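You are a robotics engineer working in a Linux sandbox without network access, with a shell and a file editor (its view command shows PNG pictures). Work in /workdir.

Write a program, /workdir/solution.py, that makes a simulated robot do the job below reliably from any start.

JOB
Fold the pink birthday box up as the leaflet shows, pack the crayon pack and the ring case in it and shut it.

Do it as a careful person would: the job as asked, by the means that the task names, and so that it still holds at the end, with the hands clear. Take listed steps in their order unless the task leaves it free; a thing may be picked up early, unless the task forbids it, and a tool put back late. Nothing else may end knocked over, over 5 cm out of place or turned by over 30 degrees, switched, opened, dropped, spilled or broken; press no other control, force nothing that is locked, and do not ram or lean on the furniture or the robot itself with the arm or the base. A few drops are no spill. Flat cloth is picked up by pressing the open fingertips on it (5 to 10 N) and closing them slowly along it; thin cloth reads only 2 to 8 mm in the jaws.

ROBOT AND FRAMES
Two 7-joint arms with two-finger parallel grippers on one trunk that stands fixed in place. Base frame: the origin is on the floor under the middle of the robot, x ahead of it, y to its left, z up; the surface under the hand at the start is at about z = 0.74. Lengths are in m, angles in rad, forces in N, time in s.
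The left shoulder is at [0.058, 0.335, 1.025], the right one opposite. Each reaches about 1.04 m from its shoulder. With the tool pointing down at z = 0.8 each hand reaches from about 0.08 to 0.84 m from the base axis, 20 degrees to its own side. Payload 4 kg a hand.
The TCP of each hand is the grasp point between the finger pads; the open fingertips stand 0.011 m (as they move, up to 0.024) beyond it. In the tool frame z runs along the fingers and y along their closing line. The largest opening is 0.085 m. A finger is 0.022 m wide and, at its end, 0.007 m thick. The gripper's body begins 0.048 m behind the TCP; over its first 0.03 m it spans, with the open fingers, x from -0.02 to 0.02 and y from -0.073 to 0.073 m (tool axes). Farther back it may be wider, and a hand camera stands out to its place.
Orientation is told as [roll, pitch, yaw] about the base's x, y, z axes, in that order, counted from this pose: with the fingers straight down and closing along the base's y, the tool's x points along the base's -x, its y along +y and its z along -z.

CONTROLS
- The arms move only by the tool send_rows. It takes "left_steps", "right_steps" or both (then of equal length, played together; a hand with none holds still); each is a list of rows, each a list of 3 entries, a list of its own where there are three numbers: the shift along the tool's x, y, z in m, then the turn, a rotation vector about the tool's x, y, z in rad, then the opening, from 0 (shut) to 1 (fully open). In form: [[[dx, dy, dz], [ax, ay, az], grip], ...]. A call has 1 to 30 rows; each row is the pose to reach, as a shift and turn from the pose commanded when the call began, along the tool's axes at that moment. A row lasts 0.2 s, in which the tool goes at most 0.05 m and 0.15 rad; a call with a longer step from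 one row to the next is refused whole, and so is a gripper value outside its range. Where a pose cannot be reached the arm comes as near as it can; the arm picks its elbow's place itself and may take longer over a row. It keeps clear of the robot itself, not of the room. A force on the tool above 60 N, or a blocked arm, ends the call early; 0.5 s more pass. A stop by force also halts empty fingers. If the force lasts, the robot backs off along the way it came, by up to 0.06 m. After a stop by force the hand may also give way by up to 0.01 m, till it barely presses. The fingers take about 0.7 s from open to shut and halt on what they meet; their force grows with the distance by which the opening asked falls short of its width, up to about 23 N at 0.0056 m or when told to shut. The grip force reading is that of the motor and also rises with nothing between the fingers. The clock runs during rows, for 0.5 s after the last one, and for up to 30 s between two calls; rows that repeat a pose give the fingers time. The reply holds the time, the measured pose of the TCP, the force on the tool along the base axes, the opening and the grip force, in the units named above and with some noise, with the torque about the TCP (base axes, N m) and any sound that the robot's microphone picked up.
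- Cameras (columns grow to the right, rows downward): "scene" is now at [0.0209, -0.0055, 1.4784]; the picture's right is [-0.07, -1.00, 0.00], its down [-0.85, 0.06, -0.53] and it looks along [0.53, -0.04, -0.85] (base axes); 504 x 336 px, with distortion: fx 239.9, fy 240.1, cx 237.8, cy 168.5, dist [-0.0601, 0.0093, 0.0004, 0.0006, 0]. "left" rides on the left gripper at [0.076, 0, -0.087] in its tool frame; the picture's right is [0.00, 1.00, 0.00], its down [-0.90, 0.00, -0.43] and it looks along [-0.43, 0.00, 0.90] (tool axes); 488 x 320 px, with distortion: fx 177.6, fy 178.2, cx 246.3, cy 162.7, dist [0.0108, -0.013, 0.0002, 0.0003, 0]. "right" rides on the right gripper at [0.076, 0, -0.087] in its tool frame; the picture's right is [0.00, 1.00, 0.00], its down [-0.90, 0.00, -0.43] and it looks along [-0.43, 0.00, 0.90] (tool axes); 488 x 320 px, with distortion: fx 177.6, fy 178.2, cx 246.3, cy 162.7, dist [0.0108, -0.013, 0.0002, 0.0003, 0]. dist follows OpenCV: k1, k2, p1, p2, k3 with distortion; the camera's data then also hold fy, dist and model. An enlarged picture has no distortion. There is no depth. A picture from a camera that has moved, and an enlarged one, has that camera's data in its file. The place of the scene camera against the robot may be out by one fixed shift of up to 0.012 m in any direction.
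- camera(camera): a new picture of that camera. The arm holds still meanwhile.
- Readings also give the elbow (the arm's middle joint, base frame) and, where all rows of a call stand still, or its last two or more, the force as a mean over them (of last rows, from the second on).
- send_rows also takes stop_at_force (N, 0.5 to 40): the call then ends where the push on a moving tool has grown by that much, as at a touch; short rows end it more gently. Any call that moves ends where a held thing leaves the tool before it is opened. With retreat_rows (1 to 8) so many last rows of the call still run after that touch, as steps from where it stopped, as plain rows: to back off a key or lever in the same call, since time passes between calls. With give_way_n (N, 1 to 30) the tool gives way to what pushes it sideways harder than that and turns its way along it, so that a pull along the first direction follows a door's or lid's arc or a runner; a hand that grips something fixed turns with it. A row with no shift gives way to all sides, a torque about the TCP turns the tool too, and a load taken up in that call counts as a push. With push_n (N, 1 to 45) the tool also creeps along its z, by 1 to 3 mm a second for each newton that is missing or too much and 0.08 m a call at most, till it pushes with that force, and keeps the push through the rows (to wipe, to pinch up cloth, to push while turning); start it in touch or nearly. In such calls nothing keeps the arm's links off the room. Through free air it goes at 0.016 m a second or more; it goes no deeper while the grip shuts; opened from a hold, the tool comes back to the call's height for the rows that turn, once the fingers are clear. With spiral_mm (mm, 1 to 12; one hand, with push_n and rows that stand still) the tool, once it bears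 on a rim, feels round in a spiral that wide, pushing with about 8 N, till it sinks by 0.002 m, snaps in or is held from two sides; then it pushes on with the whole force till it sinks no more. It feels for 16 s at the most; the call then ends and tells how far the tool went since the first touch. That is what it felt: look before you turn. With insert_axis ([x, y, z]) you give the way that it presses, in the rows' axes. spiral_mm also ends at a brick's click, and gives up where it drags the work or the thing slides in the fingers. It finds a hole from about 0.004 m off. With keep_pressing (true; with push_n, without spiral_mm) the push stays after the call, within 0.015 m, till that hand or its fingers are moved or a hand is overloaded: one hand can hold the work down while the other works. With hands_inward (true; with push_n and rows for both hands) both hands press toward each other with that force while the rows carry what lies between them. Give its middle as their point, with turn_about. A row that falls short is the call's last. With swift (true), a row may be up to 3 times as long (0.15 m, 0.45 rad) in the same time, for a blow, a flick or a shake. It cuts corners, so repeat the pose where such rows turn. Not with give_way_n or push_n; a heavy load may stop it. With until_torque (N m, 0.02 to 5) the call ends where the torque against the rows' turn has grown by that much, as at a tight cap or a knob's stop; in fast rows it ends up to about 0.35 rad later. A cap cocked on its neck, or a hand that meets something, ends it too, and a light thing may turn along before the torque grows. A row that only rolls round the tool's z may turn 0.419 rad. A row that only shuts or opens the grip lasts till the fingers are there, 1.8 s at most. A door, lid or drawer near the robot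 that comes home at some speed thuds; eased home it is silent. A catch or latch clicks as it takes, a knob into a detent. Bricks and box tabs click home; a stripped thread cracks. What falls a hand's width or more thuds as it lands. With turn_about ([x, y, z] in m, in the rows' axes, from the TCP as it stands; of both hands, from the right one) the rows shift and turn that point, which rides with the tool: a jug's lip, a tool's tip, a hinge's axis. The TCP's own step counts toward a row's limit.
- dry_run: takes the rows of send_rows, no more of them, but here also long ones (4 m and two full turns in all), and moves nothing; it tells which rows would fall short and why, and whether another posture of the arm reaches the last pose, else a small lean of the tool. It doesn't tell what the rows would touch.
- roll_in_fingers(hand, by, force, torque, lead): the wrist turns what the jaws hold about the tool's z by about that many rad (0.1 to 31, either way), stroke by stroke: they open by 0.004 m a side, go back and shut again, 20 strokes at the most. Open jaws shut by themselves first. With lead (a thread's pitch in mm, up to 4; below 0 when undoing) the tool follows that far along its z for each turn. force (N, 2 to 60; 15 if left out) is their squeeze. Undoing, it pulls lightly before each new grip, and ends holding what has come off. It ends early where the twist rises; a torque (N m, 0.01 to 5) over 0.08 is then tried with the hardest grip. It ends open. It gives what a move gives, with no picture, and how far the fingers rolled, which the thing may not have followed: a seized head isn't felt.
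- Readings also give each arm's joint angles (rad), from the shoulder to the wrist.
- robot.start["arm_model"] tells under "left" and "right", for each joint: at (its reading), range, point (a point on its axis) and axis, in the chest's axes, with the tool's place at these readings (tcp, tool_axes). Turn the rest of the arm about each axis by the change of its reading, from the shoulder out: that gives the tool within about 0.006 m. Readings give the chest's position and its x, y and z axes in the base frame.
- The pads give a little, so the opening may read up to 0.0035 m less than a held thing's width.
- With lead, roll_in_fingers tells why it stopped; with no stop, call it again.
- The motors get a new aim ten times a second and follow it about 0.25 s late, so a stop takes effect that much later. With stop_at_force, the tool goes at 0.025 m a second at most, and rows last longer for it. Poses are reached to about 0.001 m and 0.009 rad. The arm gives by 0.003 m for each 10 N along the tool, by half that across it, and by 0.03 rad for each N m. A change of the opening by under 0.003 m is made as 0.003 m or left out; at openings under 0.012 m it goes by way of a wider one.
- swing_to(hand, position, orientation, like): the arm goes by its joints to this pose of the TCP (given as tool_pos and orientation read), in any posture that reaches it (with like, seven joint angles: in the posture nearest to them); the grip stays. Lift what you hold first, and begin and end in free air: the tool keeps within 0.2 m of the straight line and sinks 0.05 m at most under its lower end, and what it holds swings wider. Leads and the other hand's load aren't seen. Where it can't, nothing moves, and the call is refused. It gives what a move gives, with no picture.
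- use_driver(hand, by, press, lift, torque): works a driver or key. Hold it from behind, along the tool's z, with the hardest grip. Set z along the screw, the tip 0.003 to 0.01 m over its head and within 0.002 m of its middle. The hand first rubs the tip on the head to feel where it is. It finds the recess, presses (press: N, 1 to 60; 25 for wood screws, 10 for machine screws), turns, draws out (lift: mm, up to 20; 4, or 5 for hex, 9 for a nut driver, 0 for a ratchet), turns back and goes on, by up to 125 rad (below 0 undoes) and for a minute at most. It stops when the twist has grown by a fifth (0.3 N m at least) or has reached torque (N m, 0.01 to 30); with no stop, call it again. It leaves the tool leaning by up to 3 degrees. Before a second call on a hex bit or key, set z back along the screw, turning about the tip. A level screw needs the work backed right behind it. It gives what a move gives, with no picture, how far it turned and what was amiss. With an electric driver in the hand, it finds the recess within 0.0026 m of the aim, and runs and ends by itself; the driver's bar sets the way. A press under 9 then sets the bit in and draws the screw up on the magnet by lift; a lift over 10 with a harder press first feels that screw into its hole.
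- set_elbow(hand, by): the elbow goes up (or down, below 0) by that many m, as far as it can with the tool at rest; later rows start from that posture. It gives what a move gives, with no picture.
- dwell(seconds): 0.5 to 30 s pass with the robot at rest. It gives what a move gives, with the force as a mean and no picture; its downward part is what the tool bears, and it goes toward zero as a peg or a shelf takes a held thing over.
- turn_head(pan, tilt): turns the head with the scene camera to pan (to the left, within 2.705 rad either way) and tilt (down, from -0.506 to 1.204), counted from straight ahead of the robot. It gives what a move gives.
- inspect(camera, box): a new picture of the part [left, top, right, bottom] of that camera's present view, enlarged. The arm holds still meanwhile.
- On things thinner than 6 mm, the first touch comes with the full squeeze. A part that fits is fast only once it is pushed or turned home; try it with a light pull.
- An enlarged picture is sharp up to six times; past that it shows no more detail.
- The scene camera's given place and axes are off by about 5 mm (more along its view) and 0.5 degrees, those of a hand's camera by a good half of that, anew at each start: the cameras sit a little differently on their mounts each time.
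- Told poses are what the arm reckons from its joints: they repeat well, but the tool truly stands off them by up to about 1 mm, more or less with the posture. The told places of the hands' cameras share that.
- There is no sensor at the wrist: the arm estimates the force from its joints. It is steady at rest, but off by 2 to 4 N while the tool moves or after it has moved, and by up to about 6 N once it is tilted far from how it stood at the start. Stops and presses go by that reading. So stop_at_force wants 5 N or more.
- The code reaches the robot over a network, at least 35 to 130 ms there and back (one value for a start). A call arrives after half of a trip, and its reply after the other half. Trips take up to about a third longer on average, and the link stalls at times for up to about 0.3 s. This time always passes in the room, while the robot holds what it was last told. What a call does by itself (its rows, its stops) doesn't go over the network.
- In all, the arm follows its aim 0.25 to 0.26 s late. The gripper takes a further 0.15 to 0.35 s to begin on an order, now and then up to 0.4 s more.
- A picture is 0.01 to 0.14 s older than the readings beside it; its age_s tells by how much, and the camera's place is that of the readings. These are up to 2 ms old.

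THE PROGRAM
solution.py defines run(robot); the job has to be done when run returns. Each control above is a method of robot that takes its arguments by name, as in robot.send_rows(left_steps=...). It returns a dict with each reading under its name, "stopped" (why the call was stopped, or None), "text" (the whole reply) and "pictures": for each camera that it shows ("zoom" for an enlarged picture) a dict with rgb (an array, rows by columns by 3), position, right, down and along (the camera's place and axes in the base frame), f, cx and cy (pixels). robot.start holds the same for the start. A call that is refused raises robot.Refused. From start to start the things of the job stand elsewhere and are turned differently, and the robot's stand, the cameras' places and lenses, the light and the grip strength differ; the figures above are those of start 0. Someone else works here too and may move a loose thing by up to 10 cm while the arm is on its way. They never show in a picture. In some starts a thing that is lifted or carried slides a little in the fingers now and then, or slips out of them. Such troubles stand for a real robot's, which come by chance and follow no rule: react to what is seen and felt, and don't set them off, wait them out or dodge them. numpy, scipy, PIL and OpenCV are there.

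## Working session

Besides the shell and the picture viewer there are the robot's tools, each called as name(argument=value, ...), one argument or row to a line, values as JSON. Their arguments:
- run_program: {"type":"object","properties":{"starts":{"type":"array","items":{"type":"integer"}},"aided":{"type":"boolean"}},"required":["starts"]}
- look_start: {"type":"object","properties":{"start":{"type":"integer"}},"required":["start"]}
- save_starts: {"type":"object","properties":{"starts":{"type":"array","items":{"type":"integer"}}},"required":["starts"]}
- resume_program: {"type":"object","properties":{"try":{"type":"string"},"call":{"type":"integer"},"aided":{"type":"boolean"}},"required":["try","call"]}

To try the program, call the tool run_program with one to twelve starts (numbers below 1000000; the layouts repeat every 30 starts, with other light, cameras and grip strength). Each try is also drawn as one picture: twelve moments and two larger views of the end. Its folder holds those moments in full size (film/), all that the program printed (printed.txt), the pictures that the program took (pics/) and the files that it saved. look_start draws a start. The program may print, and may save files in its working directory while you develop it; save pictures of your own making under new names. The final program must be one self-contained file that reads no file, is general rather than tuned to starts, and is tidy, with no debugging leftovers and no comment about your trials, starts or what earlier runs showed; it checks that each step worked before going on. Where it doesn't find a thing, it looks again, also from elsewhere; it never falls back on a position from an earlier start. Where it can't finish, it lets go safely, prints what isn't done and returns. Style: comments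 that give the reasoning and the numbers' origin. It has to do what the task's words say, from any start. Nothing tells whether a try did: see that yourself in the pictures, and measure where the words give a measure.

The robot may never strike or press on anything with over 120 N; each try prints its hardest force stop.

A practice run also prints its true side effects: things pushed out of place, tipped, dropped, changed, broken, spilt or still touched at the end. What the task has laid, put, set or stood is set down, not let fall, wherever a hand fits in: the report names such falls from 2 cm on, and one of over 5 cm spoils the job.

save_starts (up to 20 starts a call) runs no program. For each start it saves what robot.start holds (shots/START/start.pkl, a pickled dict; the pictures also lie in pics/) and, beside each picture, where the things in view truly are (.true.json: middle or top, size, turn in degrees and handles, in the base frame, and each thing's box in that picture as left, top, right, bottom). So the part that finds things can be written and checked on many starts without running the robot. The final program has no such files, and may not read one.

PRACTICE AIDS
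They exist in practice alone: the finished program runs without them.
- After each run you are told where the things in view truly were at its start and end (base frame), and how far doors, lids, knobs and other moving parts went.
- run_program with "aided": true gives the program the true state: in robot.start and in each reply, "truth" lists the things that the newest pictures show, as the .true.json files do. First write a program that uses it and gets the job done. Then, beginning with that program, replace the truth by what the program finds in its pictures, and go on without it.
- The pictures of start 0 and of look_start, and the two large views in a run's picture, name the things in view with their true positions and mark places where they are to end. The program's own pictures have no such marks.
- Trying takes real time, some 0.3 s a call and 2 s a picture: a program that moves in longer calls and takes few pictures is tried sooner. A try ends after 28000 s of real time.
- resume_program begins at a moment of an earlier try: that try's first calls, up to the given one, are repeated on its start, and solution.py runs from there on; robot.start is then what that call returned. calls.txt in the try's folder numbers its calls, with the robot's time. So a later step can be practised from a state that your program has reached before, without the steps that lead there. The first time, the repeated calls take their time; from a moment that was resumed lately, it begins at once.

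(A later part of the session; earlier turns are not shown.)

```bash
cd /workdir && cat src/p6_job.py
```

```text
# --------------------------------------------------------------------- the job

OVER = 70.0         # fingertips wait at this height, just over the walls, for a last look
PRESS = 12.0        # the arm gives nearly 2 N a mm, so this much overtravel holds with 20 N
BITE = 9.0          # overtravel against a cut edge: some 10 N, twice what the crease resists with
LIFT = (3, 8, 14, 20, 27, 35, 42)   # angles by which a flat panel is lifted, gently at first
FRONT_X = 6.0       # the right hand works here, in the gap between the front ears
ELASTIC = 8.0       # a crease bent by less than this springs back wholly

# The angle at which a raised panel is to stay, the least that will do, and the most that it is bent.
SIDE_BEND = (90, 80, 158)   # stops at 150, where the ears meet the floor
WING_BEND = (97, 89, 178)   # leaning in, the wings find their way between the sides
FLAP_BEND = (56, 45, 104)   # well short of square, so that its spring holds the lid shut

# How the front and the lid stand when they hold, and when they have sprung back from there.
LOCKED = {"front wall": 90, "wall top": 79, "inner wall": 101}
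SPRUNG_FRONT = {"front wall": 50, "wall top": 15, "inner wall": 55}
SHUT = {"back wall": 88, "lid": 92, "flap": 88, "right wing": 91}
SPRUNG_LID = {"back wall": 51, "lid": 46, "flap": 55}

# Where the things go, in the box frame, and the hand's yaws there. The pack lies across the
# floor's right half; the case is held front to back, so that no finger comes between them.
BERTHS = {"crayon pack": (25, 4, (90, 270)), "ring case": (-36, 3, (0, 180))}


def box_pose(hand, x, y, z, across=False, lean=(0, 0), opening=0.0, finger=None, low=False):
    """A pose in the box frame.

    The fingers close along X with the camera toward the lid or, if `across`, along Y with the
    camera on the hand's own side. The point given is the middle of the fingertips; with
    `finger`, the inner edge of the tip on that side; with `low`, z is that of the lowest corner.
    """
    pose = vec(x, y, z, 270 - 90 * SIGN[hand] * across, *lean, opening)
    axes = tool_axes(pose)
    if finger is not None:
        pose[:3] -= axes[:, 1] * np.sign(axes[:2, 1] @ finger) * opening / 2
    if low:     # a fingertip is 22 wide and 7 thick
        pose[2] += 10 * abs(axes[2, 0]) + (opening / 2 + 7) * abs(axes[2, 1])
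    return pose


def holding_pose(hand, x, y, z=2 * HALF_CARD, lean=20, back=0):
    """Shut fingers on the card, the wrist leaning out of the other hand's way."""
    return box_pose(hand, x, y, z, True, (SIGN[hand] * lean, back), low=True)


class Edge:
    """Poses of a hand at the free edge of a panel that hinges on the table."""

    def __init__(self, name, hand, where):
        _, self.out, outline = PANELS[name]
        self.hand = hand
        self.length = np.ptp(outline @ self.out)
        self.hinge = self.out * (outline[0] @ self.out) + np.abs(self.out[::-1]) * where

    def finger(self, away, z, angle=0):
        """The outer fingertip so far from the crease.

        A slight lean keeps the inner finger off the card; as the panel goes over, it closes up.
        """
        lean, opening = np.interp(angle, (80, 130), (3.5, 20)), np.interp(angle, (65, 100), (FULL, 30))
        return box_pose(self.hand, *self.hinge + self.out * away, z, bool(self.out[1]), self.out * lean, opening, self.out)

    def behind(self, angle):
        """The fingertip on the panel's outer face. It rises with the edge, which would jam if it slid."""
        if angle >= 85:
            return self.finger(*(self.length - 11) * heading(angle) + HALF_CARD * vec(sin(angle), 1 - cos(angle)), angle)
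        away = self.length * cos(angle) + HALF_CARD * sin(angle) - np.interp(angle, (25, 75), (7, 0))
        return self.finger(away, max(3, self.length * sin(angle) - 9.5), angle)

    def push(self, angle, end):
        """From beside a panel that stands at `angle`, under it and on to `end`."""
        angles = np.append(np.arange(max(18, angle - 15), end, 9), end)
        return [shifted(self.behind(angles[0]), *7 * self.out)] + [self.behind(each) for each in angles]


def near_finger(y, z, opening, lean=0):
    """The right hand astride the front wall, between the tabs, by its outer fingertip."""
    return box_pose("right", FRONT_X, y, z, True, (0, -lean), opening, (0, -1))


def far_finger(y, z, opening, lean=0):
    return box_pose("right", FRONT_X, y, z, True, (0, -lean), opening, (0, 1))


def waits(pose, seconds):
    return [pose] * int(5 * seconds)


class Job:
    def __init__(self, robot):
        self.arms = Arms(robot)
        self.eyes = Eyes(self.arms)
        self.table = self.workplace = None
        self.loose = list(SIZES)
        # The share of a bend that a crease keeps differs from card to card. Too high a
        # first guess bends too little, which a second pass mends.
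        self.kept = 0.8

    def steps(self):
        yield "finding the things", self.survey
        # The first side is raised where the blank lies, so it is the one nearer the robot.
        for hand in HANDS if self.eyes.state["yaw"] > -90 else HANDS[::-1]:
            yield f"raising the {hand} side", lambda: self.raise_panel(f"{hand} side", hand, 0, *SIDE_BEND)
        for hand in HANDS:
            yield f"folding the {hand} ears in", lambda: self.fold_ears(hand)
        yield "standing the sides upright", self.square_sides
        yield "raising and locking the front wall", self.fold_front
        for hand in HANDS:
            yield f"raising the {hand} wing", lambda: self.raise_panel(f"{hand} wing", hand, 193, *WING_BEND)
        yield "raising the lid's flap", lambda: self.raise_panel("flap", "right", 25, *FLAP_BEND)
        for name in SIZES:
            yield f"packing the {name}", lambda: self.pack(name)
        yield "shutting the lid", self.shut_lid

    # ---- common means

    def angle(self, crease):
        return self.eyes.state[crease]

    def move(self, paths, **options):
        self.arms.move(paths, self.eyes.frame, **options)

    def approach(self, poses, over=OVER):
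        """Bring the hands over these poses and check that nobody has moved the box meanwhile."""
        self.move({hand: [at_height(pose, max(over, CLEAR)), at_height(pose, over)] for hand, pose in poses.items()})
        self.eyes.confirm()

    def hold_and_reach(self, holder, hold, start, over=OVER):
        """One hand presses the box down at `hold`; the other comes down to `start`."""
        worker = OTHER[holder]
        self.approach({holder: hold, worker: start}, over)
        self.move({holder: [shifted(hold, z=10)], worker: [shifted(start, z=12)]}, step=20)
        self.move({holder: [shifted(hold, z=-PRESS)], worker: [start] * 2}, step=7)

    def repeat(self, act, is_done, tries=4):
        """Act until a look with the hands clear shows the step done."""
        reason = "it did not take"
        for _ in range(tries):
            if is_done():
                return
            try:
                act()
            except Trouble as trouble:
                reason = str(trouble)
                print(f"Trying again: {reason}.")
            self.arms.withdraw()
        if not is_done():
            raise GiveUp(reason)

    def bend_for(self, rest, most):
        """How far to bend a crease for it to spring back to `rest`."""
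        return min(rest / self.kept + ELASTIC, most)

    # ---- getting ready

    def survey(self):
        self.arms.call("turn_head", pan=0, tilt=HEAD_TILT)
        for hand in HANDS:
            self.arms.swing_to_rest(hand)
        self.eyes.calibrate()
        places = {name: self.eyes.find(name) for name in SIZES}
        things = panel_corners(self.eyes.state) + [thing_corners(*each) for each in places.items()]
        self.table = table_map(self.eyes.scene, self.eyes.state, map_of(things))
        self.workplace = choose_workplace(self.eyes.state, places, self.table)

    def is_at_workplace(self):
        return (np.abs(self.eyes.frame - self.workplace) < (20, 20, 5)).all()

    def make_room(self):
        """Have no loose thing in the way, and the box at its workplace once it has a wall to take it by."""
        places, obstacles = {}, []

        def is_ready():
            for name in self.loose:
                place = self.eyes.spot(self.eyes.scene, name)
                places[name] = self.eyes.find(name) if place is None else place
            room = room_needed(self.eyes.state, self.workplace)
            obstacles[:] = [(name, cells_taken(room, places, name)) for name in places
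                            if is_in_the_way(name, places[name], room)]
            return not obstacles and (self.is_at_workplace() or not self.handle())

        def clear():
            if not obstacles:
                return self.shift_box()
            name, taken = obstacles[0]
            _, grip, goal = parking(name, places[name], taken, self.table)
            if grip is None:
                raise GiveUp(f"there is no free place for the {name}")
            self.carry(name, places[name], grip, goal)

        self.repeat(clear, lambda: self.eyes.measure() or is_ready(), tries=7)

    def handle(self):
        """The hand and its pose astride a wall that stands, above the things in the box; or None."""
        if self.angle("front wall") > 80:   # here the hand's camera keeps clear of a raised lid
            return "right", box_pose("right", 0, 3.4 - WALL_Y, 34, True, opening=36)
        hand = min(HANDS, key=lambda hand: abs(self.angle(f"{hand} side") - 90))
        s, angle = SIGN[hand], self.angle(f"{hand} side")
        if angle < 60:
            return None
        return hand, box_pose(hand, s * (SIDE_X + 33 * cos(angle)), 0, 34, lean=(s * (90 - angle), 0), opening=36)

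    def shift_box(self):
        """Pinch a wall and slide the box to its workplace."""
        (hand, astride), start = self.handle(), self.eyes.frame
        pinch = opened(astride, 0)
        self.approach({hand: astride})
        self.move({hand: [astride] + waits(pinch, 1)}, step=12)
        if not 1.2 < self.arms.width(hand) < 12:
            raise Trouble("the fingers did not close on the box's wall")
        self.arms.move({hand: [in_base(pinch, start + (self.workplace - start) * t) for t in np.linspace(0, 1, 8)]},
                       step=12, turn=4)
        self.eyes.state = posed(self.eyes.state, self.workplace)
        self.move({hand: waits(astride, 1)})

    def carry(self, name, place, grip, goal):
        """Take a thing, carry it just high enough and set it down with the hand at `goal`."""
        hand, yaw, lean = grip
        length, width, _, _ = SIZES[name]
        start = grip_pose(name, place, yaw, lean)
        self.arms.move({hand: [at_height(start, CLEAR), at_height(start, OVER)]})
        place = self.eyes.refind(name, place, hand)
        start = grip_pose(name, place, nearest(place[2], yaw, 90 if length == width else 180), lean)
        self.lower(hand, start)
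        # Asking for 6 less than the width gives the full squeeze.
        start, goal = opened(start, width - 6), opened(goal, width - 6)
        self.arms.move({hand: waits(start, 1)})
        if abs(self.arms.width(hand) - width) > 4:
            raise Trouble(f"the fingers did not close on the {name}")
        height = start[2] + (RIM + 12 if max(self.angle(f"{side} side") for side in HANDS) > 20 else 20)
        try:
            self.arms.move({hand: [at_height(start, height), at_height(goal, height)]}, step=20, carrying=True)
            if not self.arms.is_holding(hand):
                raise Trouble(f"the {name} slipped out of the fingers")
            self.lower(hand, shifted(goal, z=-1))
        except Trouble:
            if self.arms.is_holding(hand):
                self.arms.move({hand: [at_height(self.arms.pose[hand], height), at_height(start, height)]}, step=20)
                self.lower(hand, shifted(start, z=-1))
            raise
        self.arms.move({hand: waits(opened(self.arms.pose[hand], width + 9), 0.8)})

    def lower(self, hand, pose):
        """Straight down, ending at a touch; a thing that has slid in the fingers touches a little early."""
        self.arms.move({hand: [at_height(pose, self.arms.pose[hand][2])]}, step=15, carrying=True)
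        self.arms.move({hand: [pose]}, step=5, carrying=True, exact=False, stop_at_force=12)
        if self.arms.pose[hand][2] > pose[2] + 12:
            raise Trouble("something was in the hand's way")

    # ---- folding

    def raise_panel(self, name, hand, where, rest, least, most):
        """Fold a flat panel up at `where` along its crease, so that it stays at about `rest`."""
        bends = []

        def is_up():
            self.eyes.measure(*carried_by([name]))
            if bends and 0.4 < self.angle(name) / (bends[-1] - ELASTIC) < 0.9 and bends[-1] < 145:
                self.kept = self.angle(name) / (bends[-1] - ELASTIC)
            return self.angle(name) >= least or (bends and bends[-1] >= most and self.angle(name) > least - 15)

        def act():
            self.make_room()
            end = max([self.bend_for(rest, most)] + [min(bend + 8, most) for bend in bends])
            hold = holding_pose(OTHER[hand], -35 * SIGN[hand], FLAP_Y - 75 if name == "flap" else where)
            self.bend_panel(name, hand, where, end, hold, BITE + len(bends))
            bends.append(end)

        self.repeat(act, is_up)

    def bend_panel(self, name, hand, where, end, hold, bite):
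        """While the other hand holds, lift a panel's edge, get behind it and push it over to `end`."""
        edge = Edge(name, hand, where)
        length = edge.length
        is_flat = self.angle(name) < 12
        push = edge.push(self.angle(name), end)
        # The fingertip is set on the table itself, to be sure that it is below the card's top.
        self.hold_and_reach(OTHER[hand], hold, edge.finger(length + 7, -1.2) if is_flat else push[0])
        if is_flat:
            # Pushed against the cut edge, the pad lifts it by friction; the crease then keeps a gap.
            # The card creeps away under the push, so the lift follows at once.
            self.move({hand: [edge.finger(length - bite, -1.2)] * 2
                       + [edge.finger(*(length - bite) * heading(a)) for a in (*LIFT, LIFT[-1])]}, step=8)
            self.move({hand: [edge.finger(*(length + 2) * heading(30)), edge.finger(*(length + 7) * heading(15))]}, step=12)
        self.move({hand: push + waits(push[-1], 3)}, step=10)
        back = [edge.behind(a) for a in np.arange(end - 15, self.kept * end - 25, -15)]
        self.move({hand: back + [shifted(back[-1], *7 * edge.out, 30)]}, step=20)

    def fold_ears(self, hand):
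        ears = {f"{hand} front ear": -1, f"{hand} back ear": 1}
        bends = []

        def left_out():
            return [name for name in ears if self.angle(name) < (68 if bends and bends[-1] >= 165 else 80)]

        def are_in():
            self.eyes.measure(f"{hand} side", *ears)
            return not left_out()

        def act():
            self.make_room()
            end = max([self.bend_for(90, 165)] + [min(bend + 10, 165) for bend in bends])
            hold = holding_pose(OTHER[hand], -35 * SIGN[hand], 0)
            sweeps = [self.ear_sweep(hand, ears[name], self.angle(name), end) for name in left_out()]
            self.approach({OTHER[hand]: hold, hand: sweeps[0][0]})
            self.move({OTHER[hand]: [shifted(hold, z=10)]}, step=20)
            self.move({OTHER[hand]: [shifted(hold, z=-PRESS)]}, step=7)
            for sweep in sweeps:
                self.move({hand: [at_height(sweep[0], OVER), sweep[0]]}, step=25)
                self.move({hand: sweep + [at_height(sweep[-1], OVER)]}, step=13)
            bends.append(end)

        self.repeat(act, are_in)

    def ear_sweep(self, hand, toward, angle, end):
        """Shut fingers go round the ear's upright crease, low down, where they tilt the side least."""
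        s = SIGN[hand]

        def behind(a, gap=0):
            along, out = vec(-s * sin(a), toward * cos(a)), vec(s * cos(a), toward * sin(a))
            # The fingers' half width: 11 by 7 at the tips, 7.5 by 13 higher up.
            half = max(np.abs(out) @ (7, 11), np.abs(out) @ (13, 7.5))
            return box_pose(hand, *vec(s * (SIDE_X + 1), toward * EAR_Y) + 38 * along + (HALF_CARD + half + gap) * out, 17)

        first = max(0, angle - 15)
        return ([behind(first, 12 if first else 35)] + [behind(a) for a in np.arange(first, end, 12)]
                + waits(behind(end), 2.5) + [behind(a) for a in np.arange(end - 20, self.kept * end - 30, -15)])

    def square_sides(self):
        """Folding the ears pushes the sides out a little; both hands press them back at once."""
        def outside(hand, x):
            return box_pose(hand, SIGN[hand] * x, 0, 38, True, (SIGN[hand] * 4, 0))

        def are_upright():
            self.eyes.measure(*(f"{hand} side" for hand in HANDS))
            return min(self.angle(f"{hand} side") for hand in HANDS) > (72 if pressed else 86)

        def act():
            self.make_room()
            self.approach({hand: outside(hand, 125) for hand in HANDS})
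            self.move({hand: [outside(hand, 125)] for hand in HANDS}, step=15)
            self.move({hand: waits(outside(hand, SIDE_X + 11.5), 1.2) + [outside(hand, 110)] for hand in HANDS}, step=8)
            pressed.append(True)

        pressed = []
        self.repeat(act, are_upright)

    def fold_front(self):
        def is_locked():
            if self.arms.clicks > clicks:
                self.eyes.state.update(LOCKED)
                self.eyes.measure(*(f"{hand} side" for hand in HANDS))
                return True
            self.eyes.measure("front wall", "inner wall", outcomes=({}, SPRUNG_FRONT))
            return False

        def act():
            self.make_room()
            if self.angle("front wall") > 25:
                self.lock_front()
            else:
                self.raise_front()

        clicks = self.arms.clicks
        self.repeat(act, is_locked, tries=8)

    def raise_front(self):
        """Pinch the inner wall, draw the front wall up by it and crease both so that they stay up."""
        def work(*poses, step=10):
            self.move({"right": poses}, step=step)

        def pressed(lean):
            """The pinch drives the inner wall's crease down on the table, and leans about it."""
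            return near_finger(-122.5 + 13 * sin(lean), HALF_CARD + 13 * cos(lean) - PRESS, 0, -lean)

        edge, hold = Edge("inner wall", "right", FRONT_X), holding_pose("left", 0, 44, back=12)
        roll = sum(map(self.angle, ROLL))
        if roll < 12:
            lift = [edge.finger(INNER_WALL + 7, -1.2)] + waits(edge.finger(INNER_WALL - BITE, -1.2), 0.4)
            lift += [near_finger(*inner_wall_point(0, a, INNER_WALL - BITE, HALF_CARD, 0.5), FULL, 3.5) for a in LIFT]
        else:
            lift = edge.push(roll, 50)
        self.hold_and_reach("left", hold, lift[0])
        work(*lift, *(near_finger(y, z, FULL, 3.5) for y, z in ((-147, 35), (-137, 37), (-126, 36))), step=8)
        work(*(near_finger(-126, 26, opening) for opening in np.linspace(FULL, 8, 14)), *waits(near_finger(-122.5, 26, 0), 1))
        if not 1.5 < self.arms.width("right") < 6:
            raise Trouble("the fingers did not close on the inner wall")
        # Of the two creases at the wall top, the weaker takes nearly all the roll. Were that the
        # outer one, the inner wall would jam on the floor; so the inner one is worked first.
        work(pressed(0), step=4)
        aside = holding_pose("left", -130, 60, CLEAR)
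        self.move({"left": [at_height(hold, 90), aside]}, step=25)
        self.move({"right": waits(pressed(38), 3)}, turn=3)
        self.move({"right": [pressed(0)]}, turn=5)
        self.move({"left": [at_height(hold, 90), shifted(hold, z=10)]}, step=25)
        self.move({"left": [shifted(hold, z=-PRESS)]}, step=7)
        work(*(near_finger(*inner_wall_point(a, 90 - a, 13 + a / 13), 0) for a in range(0, 91, 10)), *waits(near_finger(-63, 79, 0), 3))
        # The fingers open and the outer one tips the inner wall in over the ears.
        work(*waits(near_finger(-63, 79, 12), 0.6),
             *(near_finger(*inner_wall_point(90, 5, 24, HALF_CARD), opening) for opening in (20, 28, 36, 44)))
        rolls = [near_finger(*inner_wall_point(90, roll, 30, HALF_CARD), 44) for roll in range(20, 121, 10)]
        work(*rolls, *waits(rolls[-1], 3), step=6)
        work(*(near_finger(*inner_wall_point(*angles, 30, HALF_CARD), 44)
               for angles in ((90, 90), (80, 70), (60, 60), (40, 50), (30, 40))), near_finger(-135, CLEAR, 44), step=15)

    def lock_front(self):
        """Roll the inner wall over the ears, squeeze it to the front wall and press its tabs home."""
        def work(*poses, step=10):
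            self.move({"right": poses}, step=step)

        def back_of_far(wall, roll, along, lean):
            return far_finger(*inner_wall_point(wall, roll, along, HALF_CARD) - 7 * heading(lean), 36, lean)

        hold = holding_pose("left", 0, 44, back=12)
        self.hold_and_reach("left", hold, far_finger(-137, 70, 36), 120)
        # The inner finger rolls it over, while the lean keeps the outer one outside the front wall.
        work(*(back_of_far(*each) for each in ((50, 65, 26, 4), (70, 70, 26, 12), (85, 80, 26, 20), (90, 90, 30, 20))), step=6)
        for roll, opening, lean in ((90, 32, 15), (105, 32, 12), (120, 31, 8), (135, 28, 4), (150, 22, 0), (165, 16, 0)):
            work(*waits(far_finger(*inner_wall_point(90, roll, 26, HALF_CARD, 0.5), opening, lean), 0.6))
        clicks, top = self.arms.clicks, holding_pose("left", -60, -62, RIM, 30)
        # The walls with the ears between them are 9.7 thick. The fingers only just close on
        # that, for a squeeze would keep the inner wall from sliding down into its slots.
        for opening in (9.2, 7.5, 10.2):
            work(*waits(far_finger(-63.1 + opening / 2, 26.6, opening), 1.4))
            if self.arms.width("right") > 15:
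                break
            if self.arms.pose["left"][2] < RIM:
                self.move({"left": [at_height(hold, 25), at_height(hold, 90), shifted(top, z=30)]}, step=20)
            self.move({"left": [shifted(top, z=12)]})
            for deeper in (2, 8):   # some 28 and 40 N
                if self.arms.clicks == clicks:
                    self.move({"left": waits(shifted(top, z=-deeper), 0.6)}, step=4)
            self.move({"left": [shifted(top, z=20)]}, step=8)
            if self.arms.clicks > clicks:
                break
            work(*waits(far_finger(-55.6, 26.6, 15), 1))
        work(*waits(far_finger(-43, 26.6, 40), 1))

    # ---- packing

    def pack(self, name):
        x, y, yaws = BERTHS[name]

        def is_in():
            self.eyes.measure()
            corners = thing_corners(name, self.eyes.find(name))[:, :2] - self.eyes.frame[:2]
            return (np.abs(corners @ planar(self.eyes.frame[2])) < (SIDE_X, WALL_Y)).all()

        def act():
            if not self.is_at_workplace():
                self.make_room()
            place, frame = self.eyes.find(name), self.eyes.frame
            berth = vec(*frame[:2] + planar(frame[2]) @ (x, y), 0, 2 * HALF_CARD)
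            for _, hand, yaw, lean in grips(name, place, self.table):
                for goal in sorted((grip_pose(name, berth, frame[2] + each, lean) for each in yaws),
                                   key=lambda goal: abs(goal[YAW] - 180 + 30 * SIGN[hand])):
                    if within_reach(hand, goal):
                        return self.carry(name, place, (hand, yaw, lean), goal)
            raise GiveUp(f"the {name} is out of reach")

        self.repeat(act, is_in, tries=6)
        self.loose.remove(name)

    # ---- shutting

    def shut_lid(self):
        def lid_angle():
            return self.angle("back wall") + self.angle("lid")

        def is_shut():
            self.eyes.measure("back wall", "lid", outcomes=({}, SPRUNG_LID, SHUT))
            # The walls hide a shut lid's outline, and it reads up to 10 degrees short.
            return self.angle("back wall") > 80 and lid_angle() > 166

        def act():
            if lid_angle() > 155:   # only a flap that is tucked in holds the lid this low
                return self.press_lid()
            self.make_room()
            self.raise_lid()
            self.tuck_flap()
            self.press_lid()

        self.repeat(act, is_shut)

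    def raise_lid(self):
        """Bring the back wall upright and the lid most of the way over, wings between the sides."""
        def on_wing(wall, opening, above=20):
            return box_pose("right", WING_X, *lid_point(wall, 0, 75, -above), lean=(0, 15 - wall), opening=opening)

        def behind(point, lean, x, aside=15):
            """The narrow side of the shut fingers against this point."""
            return box_pose("right", x, *point + 11 * heading(-lean), lean=(aside, lean))

        corner = holding_pose("left", -70, -65, RIM, 30)
        is_flat = self.angle("back wall") < 15
        start = on_wing(0, 36) if is_flat else behind(vec(248, 32), 18, 0)
        self.approach({"left": corner, "right": start}, CLEAR)
        self.move({"left": [shifted(corner, z=12)], "right": [shifted(start, z=35)]}, step=20)
        self.move({"left": [shifted(corner, z=-8)], "right": [start]}, step=9)
        if is_flat:
            # Lifted by a wing, the back wall keeps a bend that lets the fingers in under the lid.
            self.move({"right": waits(on_wing(0, 0), 1)})
            if not 1.2 < self.arms.width("right") < 6:
                raise Trouble("the fingers did not close on the wing")
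            self.move({"right": [on_wing(a, 0) for a in range(3, 64, 6)] + waits(on_wing(63, 0), 2)}, step=15)
            self.move({"right": [on_wing(a, 0) for a in (56, 48, 40, 34)] + waits(on_wing(34, 36), 0.8)
                       + [on_wing(34, 36, 70)]}, step=15)
            self.move({"right": [behind(vec(190, 160), 0, 40), behind(vec(254, 140), 10, 0), behind(vec(249, 38), 18, 0)]})
        # The push moves down toward the crease, so that the wall rises before the lid turns:
        # else the wings would jam on the back ears. It keeps in line with the holding hand.
        path = [behind(lid_point(wall, lid, LID + HALF_CARD) - 30 * heading(90 - lean), lean, 0)
                for wall, lid, lean in ((30, 3, 20), (43, 5, 22))]
        path += [behind(lid_point(wall, lid, along), lean, x, 15 if wall < 80 else 8)
                 for wall, lid, along, lean, x in ((55, 7, 94, 25, -15), (64, 10, 75, 25, -30), (73, 10, 50, 25, -50),
                                                   (83, 10, 35, 25, -50), (90, 15, 32, 25, -50), (90, 30, 32, 22, -50),
                                                   (90, 45, 32, 18, -50), (90, 60, 32, 15, -50))]
        self.move({"right": path}, step=7, turn=4)

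    def tuck_flap(self):
        """The right hand holds box and lid at the lid's crease; the left one guides the flap in."""
        def on_crease(lid, along=8, deeper=0):
            """The flat of the fingertips on the lid; leaning them turns it."""
            return shifted(box_pose("right", -50, *lid_point(90, lid, along), lean=(0, 90 - lid)), z=-deeper)

        def guide(y, z):
            return box_pose("left", -30, y - 11, z)

        def behind_flap(angle):
            y, z = lid_point(90, 62, LID, 0) + FLAP * heading(152 + angle)
            return guide(y - HALF_CARD, max(z - 10, RIM + 4))

        self.move({"right": [on_crease(62, 20, -1), on_crease(62)]}, step=5)
        self.move({"right": [on_crease(62, deeper=12)]}, step=4)
        first = self.angle("flap")
        self.move({"left": [holding_pose("left", -70, -65, RIM + 8, 30), box_pose("left", -75, -120, 80, True, (-20, 0)),
                            shifted(behind_flap(first), y=-20)]}, step=15)
        self.move({"left": [behind_flap(a) for a in np.linspace(first, 101, 7)]}, step=4)
        # The flap's edge slides down the guide and in behind the inner wall, whose face is at -58.
        self.move({"right": [on_crease(lid, deeper=15) for lid in (66, 70, 74, 78)], "left": [guide(-56, RIM + 4)]},
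                  step=3, turn=1)
        self.move({"left": [guide(-80, RIM + 8), guide(-80, CLEAR)]}, step=15)

    def press_lid(self):
        """Press the lid's front down flush; friction on the flap keeps it where it is left."""
        top = holding_pose("left", -15, -32, RIM - 2.5, 15, -15)
        self.move({"left": [at_height(top, CLEAR), shifted(top, z=30)]}, step=15)
        self.move({"left": [top]}, step=3)
        # The back wall settles outward when the right hand lets go, so the left one stays till then.
        self.arms.move({"right": [shifted(self.arms.pose["right"], z=30)]}, step=3)
        self.move({"left": waits(top, 2) + [shifted(top, z=20)]}, step=5)


def run(robot):
    job = Job(robot)
    steps = job.steps()
    for what, step in steps:
        try:
            step()
        except (GiveUp, Trouble) as failure:
            print(f"Not done: {', '.join([what] + [later for later, _ in steps])}. Reason: {failure}.")
            try:
                job.arms.withdraw()
            except (GiveUp, Trouble) as trouble:
                print(f"The hands could not be drawn back: {trouble}.")
            return
    print("The box is folded, packed and shut.")
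```

```bash
cd /workdir && cat src/p1_geom.py src/p3_arms.py src/p4_eyes.py
```

```text
"""Fold the pink mailer box as its leaflet shows, pack two things in it and shut it.

The leaflet's order: both sides up, the four ears in, the front wall up and its
inner wall rolled in till the tabs click, the lid's wings and flap up, and the
lid shut with wings and flap inside. The things go in before the lid is shut.

Lengths are in mm and angles in degrees, except at the robot's interface.
The box frame has its origin on the table under the middle of the box's floor,
X to the box's right, Y toward its lid and z up.
"""
import re

import cv2
import numpy as np
from scipy.optimize import least_squares
from scipy.spatial.transform import Rotation

TABLE = 740.0                       # height of the table top, from the job's description
HANDS = ("left", "right")
SIGN = {"left": -1, "right": 1}     # the side of the box (X) that a hand works on
OTHER = {"left": "right", "right": "left"}


class Trouble(Exception):
    """A step did not go as meant; the caller may look again and repeat it."""


class GiveUp(Exception):
    """A step failed for good."""


def vec(*values):
    return np.array(values, float)


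def sin(degrees):
    return np.sin(np.radians(degrees))


def cos(degrees):
    return np.cos(np.radians(degrees))


def heading(degrees):
    return vec(cos(degrees), sin(degrees))


def rotation(x, y, z):
    """Matrix of a rotation vector given in degrees."""
    return Rotation.from_rotvec([x, y, z], degrees=True).as_matrix()


def planar(degrees):
    return rotation(0, 0, degrees)[:2, :2]


def nearest(angle, to, period=360):
    """The angle that equals `angle` up to `period` and lies nearest `to`."""
    return to + (angle - to + period / 2) % period - period / 2


# ------------------------------------------------------------------ the things

# Length, width and height of the things to pack, and the radius of their corners.
SIZES = {"crayon pack": (92, 55, 17, 0), "ring case": (50, 50, 26, 4)}

# The die-cut, measured in enlarged pictures of the flat blank.
HALF_CARD = 1.5                     # the card is 3 thick and hinges at its middle
SIDE_X, WALL_Y = 81.5, 66.5         # creases round the floor
WALL = 51.2                         # height of the walls between their creases
EAR_Y = 63.2                        # creases of the ears
WALL_TOP, INNER_WALL = 6.8, 48.6    # the two panels that roll over the front ears
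LID, FLAP, WING = 122.8, 42.5, 43.0
WING_X = 77.0                       # creases of the wings
LID_Y = WALL_Y + WALL               # crease of the lid in the flat blank
FLAP_Y = LID_Y + LID
RIM = WALL + 2 * HALF_CARD          # height of the folded front wall


def die_cut():
    """Each panel's parent, the way it points from its crease, and its convex outline.

    An outline begins with the two ends of the crease that joins it to its parent.
    """
    def strip(y0, y1, x0, x1):
        return [(-x0, y0), (x0, y0), (x1, y1), (-x1, y1)]

    top = -WALL_Y - WALL
    inner = top - WALL_TOP
    panels = {
        "floor": (None, (0, 1), strip(-WALL_Y, WALL_Y, SIDE_X, SIDE_X)),
        "front wall": ("floor", (0, -1), strip(-WALL_Y, top, 82.5, 82.5)),
        "wall top": ("front wall", (0, -1), strip(top, inner, 82.5, 82.5)),
        "inner wall": ("wall top", (0, -1), strip(inner, inner - INNER_WALL, 79, 76)),
        "back wall": ("floor", (0, 1), strip(WALL_Y, LID_Y, 82, 82)),
        "lid": ("back wall", (0, 1), strip(LID_Y, FLAP_Y, WING_X, WING_X)),
        "flap": ("lid", (0, 1), strip(FLAP_Y, FLAP_Y + FLAP, 71.5, 60.5)),
    }
    rim = SIDE_X + WALL
    side = [(SIDE_X, -EAR_Y), (SIDE_X, EAR_Y), (rim, EAR_Y), (rim, -EAR_Y)]
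    front = [(84.5, -EAR_Y), (130.8, -EAR_Y), (130.8, -104), (121, -122), (84.5, -122)]
    back = [(84.5, EAR_Y), (130.8, EAR_Y), (130.8, 100), (121, 120.3), (84.5, 120.3)]
    wing = [(WING_X, 122), (WING_X, 234), (120, 217), (120, 169), (105, 140), (95, 130), (87, 125)]
    for hand, s in SIGN.items():
        for name, parent, out, outline in (("side", "floor", (s, 0), side),
                                           ("front ear", f"{hand} side", (0, -1), front),
                                           ("back ear", f"{hand} side", (0, 1), back),
                                           ("wing", "lid", (s, 0), wing)):
            panels[f"{hand} {name}"] = (parent, out, [(s * x, y) for x, y in outline])
    return {name: (parent, vec(*out), np.array(outline, float))
            for name, (parent, out, outline) in panels.items()}


PANELS = die_cut()
CREASES = list(PANELS)[1:]
ROLL = ("wall top", "inner wall")


def panel_frames(state):
    """Axes and origin of each panel's copy of the flat blank's frame, in the base frame.

    `state` holds the box's x, y and yaw and, under each panel's name, its crease's angle.
    """
    frames = {}
    for name, (parent, out, outline) in PANELS.items():
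        if parent is None:
            frames[name] = rotation(0, 0, state["yaw"]), vec(state["x"], state["y"], TABLE + HALF_CARD)
            continue
        axes, origin = frames[parent]
        fold = rotation(out[1] * state[name], -out[0] * state[name], 0)
        hinge = vec(*outline[0], 0)
        frames[name] = axes @ fold, origin + axes @ (hinge - fold @ hinge)
    return (np.array([axes for axes, _ in frames.values()]),
            np.array([origin for _, origin in frames.values()]))


def panel_corners(state):
    return [outline @ axes[:, :2].T + origin
            for (_, _, outline), axes, origin in zip(PANELS.values(), *panel_frames(state))]


def carried_by(names):
    """The named panels and all that hang on them."""
    found = set(names)
    for name, (parent, _, _) in PANELS.items():
        if parent in found:
            found.add(name)
    return found


def lid_point(wall, lid, along, above=HALF_CARD):
    """(Y, z) of the point `along` the lid from its crease and `above` its middle, outward."""
    return (vec(WALL_Y, HALF_CARD) + WALL * heading(wall)
            + along * heading(wall + lid) + above * heading(wall + lid - 90))


def inner_wall_point(wall, roll, along, above=0.0, share=0.2):
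    """(Y, z) of a point on the inner wall; the wall top's crease takes `share` of `roll`."""
    point = (vec(WALL_Y, HALF_CARD) + WALL * heading(wall) + WALL_TOP * heading(wall + roll * share)
             + along * heading(wall + roll) + above * heading(wall + roll - 90))
    return point * (-1, 1)


# ------------------------------------------------------------------------ arms

# A pose is seven numbers: the middle of the fingertips (x, y, height over the table), the
# hand's yaw, how far its wrist leans toward x and toward y, and the opening. A frame is
# an x, y and yaw on the table. At yaw 180 the hand's camera is on the side of +x.
YAW, LEAN, OPENING = 3, slice(4, 6), 6
BASE = vec(0, 0, 0)
FULL = 85.0                         # largest opening
DOWN = np.diag([-1.0, 1.0, -1.0])   # the tool's axes at orientation zero
CLEAR = 110.0                       # fingertips at this height pass over the open box
ARM_POSTURE = [-0.87, 0.43, -1.0, 2.01, 0.46, 0.93, -0.37]    # at rest: elbow up and out, last joint mid-range


def finger_length(opening):
    """How far the fingertips stand beyond the TCP: 11 when open, 24 when shut, on an arc."""
    return np.sqrt(57.5 ** 2 - (opening / 2 - 5.6) ** 2) - 33


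def tool_axes(pose):
    return rotation(-pose[5], pose[4], 0) @ rotation(0, 0, pose[YAW]) @ DOWN


def tool_point(pose):
    return pose[:3] + (0, 0, TABLE) - tool_axes(pose)[:, 2] * finger_length(pose[OPENING])


def in_base(pose, frame):
    turn = planar(frame[2])
    return vec(*(frame[:2] + turn @ pose[:2]), pose[2], pose[YAW] + frame[2], *(turn @ pose[LEAN]), pose[OPENING])


def shifted(pose, x=0.0, y=0.0, z=0.0):
    return pose + (x, y, z, 0, 0, 0, 0)


def at_height(pose, z):
    return shifted(pose, z=z - pose[2])


def opened(pose, opening):
    return vec(*pose[:OPENING], opening)


def rest_pose(hand):
    """Beside the work and out of the scene camera's way."""
    return vec(400, -SIGN[hand] * 370, 150, 180, 0, 0, 0)


def within_reach(hand, pose):
    """The wrist is 310 behind the TCP; the elbow lets it be 265 to 715 from the shoulder.

    The last joint's range gives the range of yaws. Both are taken with a margin,
    and the hand keeps off the side where the other one rests.
    """
    wrist = tool_point(pose) - 310 * tool_axes(pose)[:, 2]
    span = np.linalg.norm(wrist - (58, -SIGN[hand] * 335, 1025))
    return 295 < span < 690 and 20 < pose[YAW] < 270 and SIGN[hand] * pose[1] < 170


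def rows_between(start, poses, step, turn):
    """Poses along the path, at most `step` mm and `turn` degrees apart."""
    rows = []
    for pose in poses:
        change = pose - start
        way = max(np.linalg.norm(change[:3]), 1.05 * np.linalg.norm(tool_point(pose) - tool_point(start)))
        count = int(np.ceil(max(1, way / step, np.linalg.norm(change[3:6]) / turn, abs(change[OPENING]) / 20)))
        rows += [start + change * (i + 1) / count for i in range(count)]
        start = pose
    return rows


class Arms:
    """Moves the hands along paths of poses and keeps the pose last commanded."""

    def __init__(self, robot):
        self.robot = robot
        self.reading = robot.start
        self.clicks = 0
        self.pose = {hand: vec(0, 0, 0, 0, 0, 0, min(self.width(hand), FULL)) for hand in HANDS}
        self.pose = {hand: self.measured(hand) for hand in HANDS}

    def call(self, control, **arguments):
        try:
            reply = getattr(self.robot, control)(**arguments)
        except self.robot.Refused as refusal:
            raise Trouble(f"{control} was refused: {refusal}") from None
        self.reading = {**self.reading, **reply}
        self.clicks += str(reply.get("heard")).count("click")
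        return reply

    def width(self, hand):
        return 1000 * self.reading[f"{hand}_width"]

    def is_holding(self, hand):
        return self.width(hand) > self.pose[hand][OPENING] + 2

    def measured(self, hand):
        """The pose as read, with the opening as commanded."""
        last = self.pose[hand]
        axes = Rotation.from_euler("xyz", self.reading[f"{hand}_orientation"]).as_matrix() @ DOWN
        tips = 1000 * np.array(self.reading[f"{hand}_tool_pos"]) + axes[:, 2] * finger_length(last[OPENING])
        lean = -np.degrees(axes[:2, 2] / np.sinc(np.arccos(min(-axes[2, 2], 1)) / np.pi))
        turned = rotation(lean[1], -lean[0], 0) @ axes @ DOWN
        yaw = nearest(np.degrees(np.arctan2(turned[1, 0], turned[0, 0])), last[YAW])
        return vec(*tips - (0, 0, TABLE), yaw, *lean, last[OPENING])

    def swing_to_rest(self, hand):
        pose = opened(rest_pose(hand), self.pose[hand][OPENING])
        self.call("swing_to", hand=hand, position=(tool_point(pose) / 1000).tolist(), like=ARM_POSTURE,
                  orientation=Rotation.from_matrix(tool_axes(pose) @ DOWN).as_euler("xyz").tolist())
        self.pose[hand] = pose

    def steps(self, hand, rows):
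        point, axes = tool_point(self.pose[hand]), tool_axes(self.pose[hand])
        return [[(axes.T @ (tool_point(row) - point) / 1000).tolist(),
                 Rotation.from_matrix(axes.T @ tool_axes(row)).as_rotvec().tolist(),
                 float(np.clip(row[OPENING] / FULL, 0, 1))] for row in rows]

    def move(self, paths, frame=BASE, step=35.0, turn=7.5, carrying=False, exact=True, **options):
        """Play the hands' paths together; a row of at most `step` mm lasts 0.2 s.

        Unless `exact`, the move just ends where it is stopped or runs out of reach.
        """
        rows = {hand: rows_between(self.pose[hand], [in_base(pose, frame) for pose in path], step, turn)
                for hand, path in paths.items()}
        for _ in range(20):
            count = max(map(len, rows.values()))
            if not count:
                return
            rows = {hand: path + path[-1:] * (count - len(path)) for hand, path in rows.items()}
            reply = self.call("send_rows", **options,
                              **{f"{hand}_steps": self.steps(hand, path[:30]) for hand, path in rows.items()})
            short = any("approached" in key for key in reply)
            if not reply["stopped"] and not short:
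                self.pose.update({hand: path[:30][-1] for hand, path in rows.items()})
                rows = {hand: path[30:] for hand, path in rows.items()}
                continue
            # After a stop or a row that fell short, both hands go on from where they stand.
            rows = {hand: rows.get(hand, [self.pose[hand]] * count) for hand in HANDS}
            self.pose = {hand: self.measured(hand) for hand in HANDS}
            is_lost = "held thing" in (reply["stopped"] or "")
            if not exact and not is_lost:
                return
            if carrying or not is_lost:
                raise Trouble(reply["stopped"] or "a pose was out of reach")
            # Card that slides off a finger reads as a lost load, and is no reason to end a fold.
            done = int(re.search(r"row (\d+)", reply["stopped"]).group(1)) - 1
            lead = {}
            for hand, path in rows.items():
                self.pose[hand][OPENING] = path[done][OPENING]
                self.pose[hand] = self.measured(hand)
                lead[hand] = rows_between(self.pose[hand], [path[done]], 8, turn)
            count = max(map(len, lead.values()))
            rows = {hand: lead[hand] + lead[hand][-1:] * (count - len(lead[hand])) + path[done + 1:]
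                    for hand, path in rows.items()}
        raise Trouble("the arms were stopped again and again")

    def withdraw(self):
        """Let go, rise straight up and go to rest."""
        holding = {hand: [opened(pose, min(self.width(hand) + 20, FULL))] * 4
                   for hand, pose in self.pose.items() if self.is_holding(hand)}
        if holding:
            self.move(holding)
        self.move({hand: [at_height(pose, max(pose[2], CLEAR))] for hand, pose in self.pose.items()}, exact=False)
        if min(pose[2] for pose in self.pose.values()) < CLEAR - 30:
            raise GiveUp("a hand cannot rise")
        self.move({hand: [rest_pose(hand)] for hand in HANDS}, step=45, exact=False)
        # Left to itself an elbow wanders from move to move, till it hides the table or a joint runs out.
        for hand in HANDS:
            if np.abs(np.subtract(self.reading[f"{hand}_joint angles"], ARM_POSTURE)[:4]).max() > 0.3:
                self.swing_to_rest(hand)
# ------------------------------------------------------------------------ eyes

HEAD_TILT = 1.03        # rad; centres the scene camera on the near half of the table


class Eyes:
    """Keeps the state of the box and of the cameras' mounts up to date from pictures."""

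    def __init__(self, arms):
        self.arms = arms
        self.state = {"x": 500.0, "y": 0.0, "yaw": -90.0, **dict.fromkeys(CREASES, 0.0)}
        self.tints = {}
        self.scene = None

    @property
    def frame(self):
        return vec(self.state["x"], self.state["y"], self.state["yaw"])

    def view(self, camera):
        picture = self.arms.call("camera", camera=camera)["pictures"][camera]
        view = View(picture, camera, self.tints.get(camera))
        self.tints[camera] = view.tint
        return view

    def look(self):
        """The scene with the hands at rest."""
        self.scene = self.view("scene")
        return self.scene

    def close_up(self, points):
        """An enlarged view of these points and what lies round them."""
        pixels = self.scene.project(points, self.state)
        middle = (pixels.min(axis=0) + pixels.max(axis=0)) / 2
        half = np.maximum(np.ptp(pixels, axis=0) / 2 + 8, 30)
        box = np.clip([middle - half, middle + half], 0, self.scene.pink.shape[::-1])
        picture = self.arms.call("inspect", camera="scene", box=box.ravel().tolist())["pictures"]["zoom"]
        return View(picture, "scene", self.scene.tint)

    def survey(self, hand, x, y, yaws):
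        """Views from a hand, held high over a spot or as near to it as it reaches."""
        x, y = np.clip(x, 350, 560), SIGN[hand] * min(SIGN[hand] * y, 45)
        views = []
        for yaw in yaws:
            self.arms.move({hand: [vec(x, y, 180, yaw, 0, 0, 0)]}, step=45, exact=False)
            self.arms.call("dwell", seconds=0.5)    # a picture is a little older than its camera's place
            views.append(self.view(hand))
        self.arms.withdraw()
        return views

    def views(self):
        """The scene camera's view and, for as long as more are asked for, views from elsewhere."""
        yield self.look()
        for hand in HANDS:
            yield from self.survey(hand, 480, -SIGN[hand] * 170, (250, 70))
        for pan in (0.6, -0.6):
            self.arms.call("turn_head", pan=pan, tilt=HEAD_TILT)
            view = self.look()
            self.arms.call("turn_head", pan=0, tilt=HEAD_TILT)
            ahead = self.look()
            yield from (view, ahead)

    def find_box(self, outcomes=({},)):
        # The flat blank may point any way; a shut box looks the same from behind, but turns little.
        yaws = range(-270, 90, 4) if self.state["back wall"] < 15 else self.state["yaw"] + np.arange(-44, 45, 4)
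        for view in self.views():
            guesses = [locate_box(view, {**self.state, **outcome}, yaws) for outcome in outcomes]
            state, (share,) = max((fit_box([view], guess, POSE_SPREADS, (12, 8, 5, 3, 3)) for guess in guesses),
                                  key=lambda fit: fit[1])
            if share > 0.3:
                self.state = state
                return
        raise GiveUp("the box is nowhere to be seen")

    def calibrate(self):
        """Find the flat blank, and with it the errors of the cameras' mounts."""
        for _ in range(3):
            self.find_box()
            before = self.frame
            # The blank's length lies along the pictures' width, as far as the wrists turn.
            middle, yaw = before[:2] + 55 * heading(before[2] + 90), np.clip(before[2] + 180, 25, 85)
            views = [view for hand in HANDS for view in self.survey(hand, *middle, (yaw + 180, yaw))]
            self.find_box()
            if np.abs(self.frame - before).max() < 3:
                state = calibrate(views + [self.close_up(np.vstack(panel_corners(self.state)))], self.state)
                if state:
                    self.state = state
                    return
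        raise GiveUp("the cameras do not agree on where the blank lies")

    def measure(self, *creases, outcomes=({},)):
        """Update the box's pose and these creases; seek the box anew if it is not where it was."""
        def fit():
            extremes = [{**self.state, **dict.fromkeys(creases, angle)} for angle in (0, 90)] + [self.state]
            view = self.close_up(np.vstack([np.vstack(panel_corners(state)) for state in extremes]))
            return fit_creases(view, self.state, creases, outcomes)

        self.look()
        state, share = fit()
        if share < 0.5:     # a true fit shows 0.65 or more of its borders, a false one under 0.3
            self.find_box(outcomes)
            state, share = fit()
        self.state = state

    def confirm(self):
        """With the hands over the box: they can only hide pink, so new pink shows that it was moved."""
        if new_pink(self.scene, self.view("scene"), self.state) > 300:
            raise Trouble("the box is not where it was")

    def spot(self, view, name):
        """The place of a thing in this view, or None."""
        found = find_thing(view, name, self.state)
        if found and map_of(panel_corners(self.state))[cell_at(found[0])]:
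            found = find_thing(view, name, self.state, 2 * HALF_CARD)
        return found[0] if found and found[1] < 3.5 else None

    def find(self, name):
        for view in self.views():
            place = self.spot(view, name)
            if place is not None:
                return place
        raise GiveUp(f"the {name} is nowhere to be seen")

    def refind(self, name, place, hand):
        """With the hand over a thing: its exact place, which must be near the known one."""
        for look in (lambda: self.view(hand), lambda: self.close_up(thing_corners(name, place))):
            found = self.spot(look(), name)
            if found is not None and np.linalg.norm(found[:2] - place[:2]) < 25:
                return found
        raise Trouble(f"the {name} is not where it was")
```

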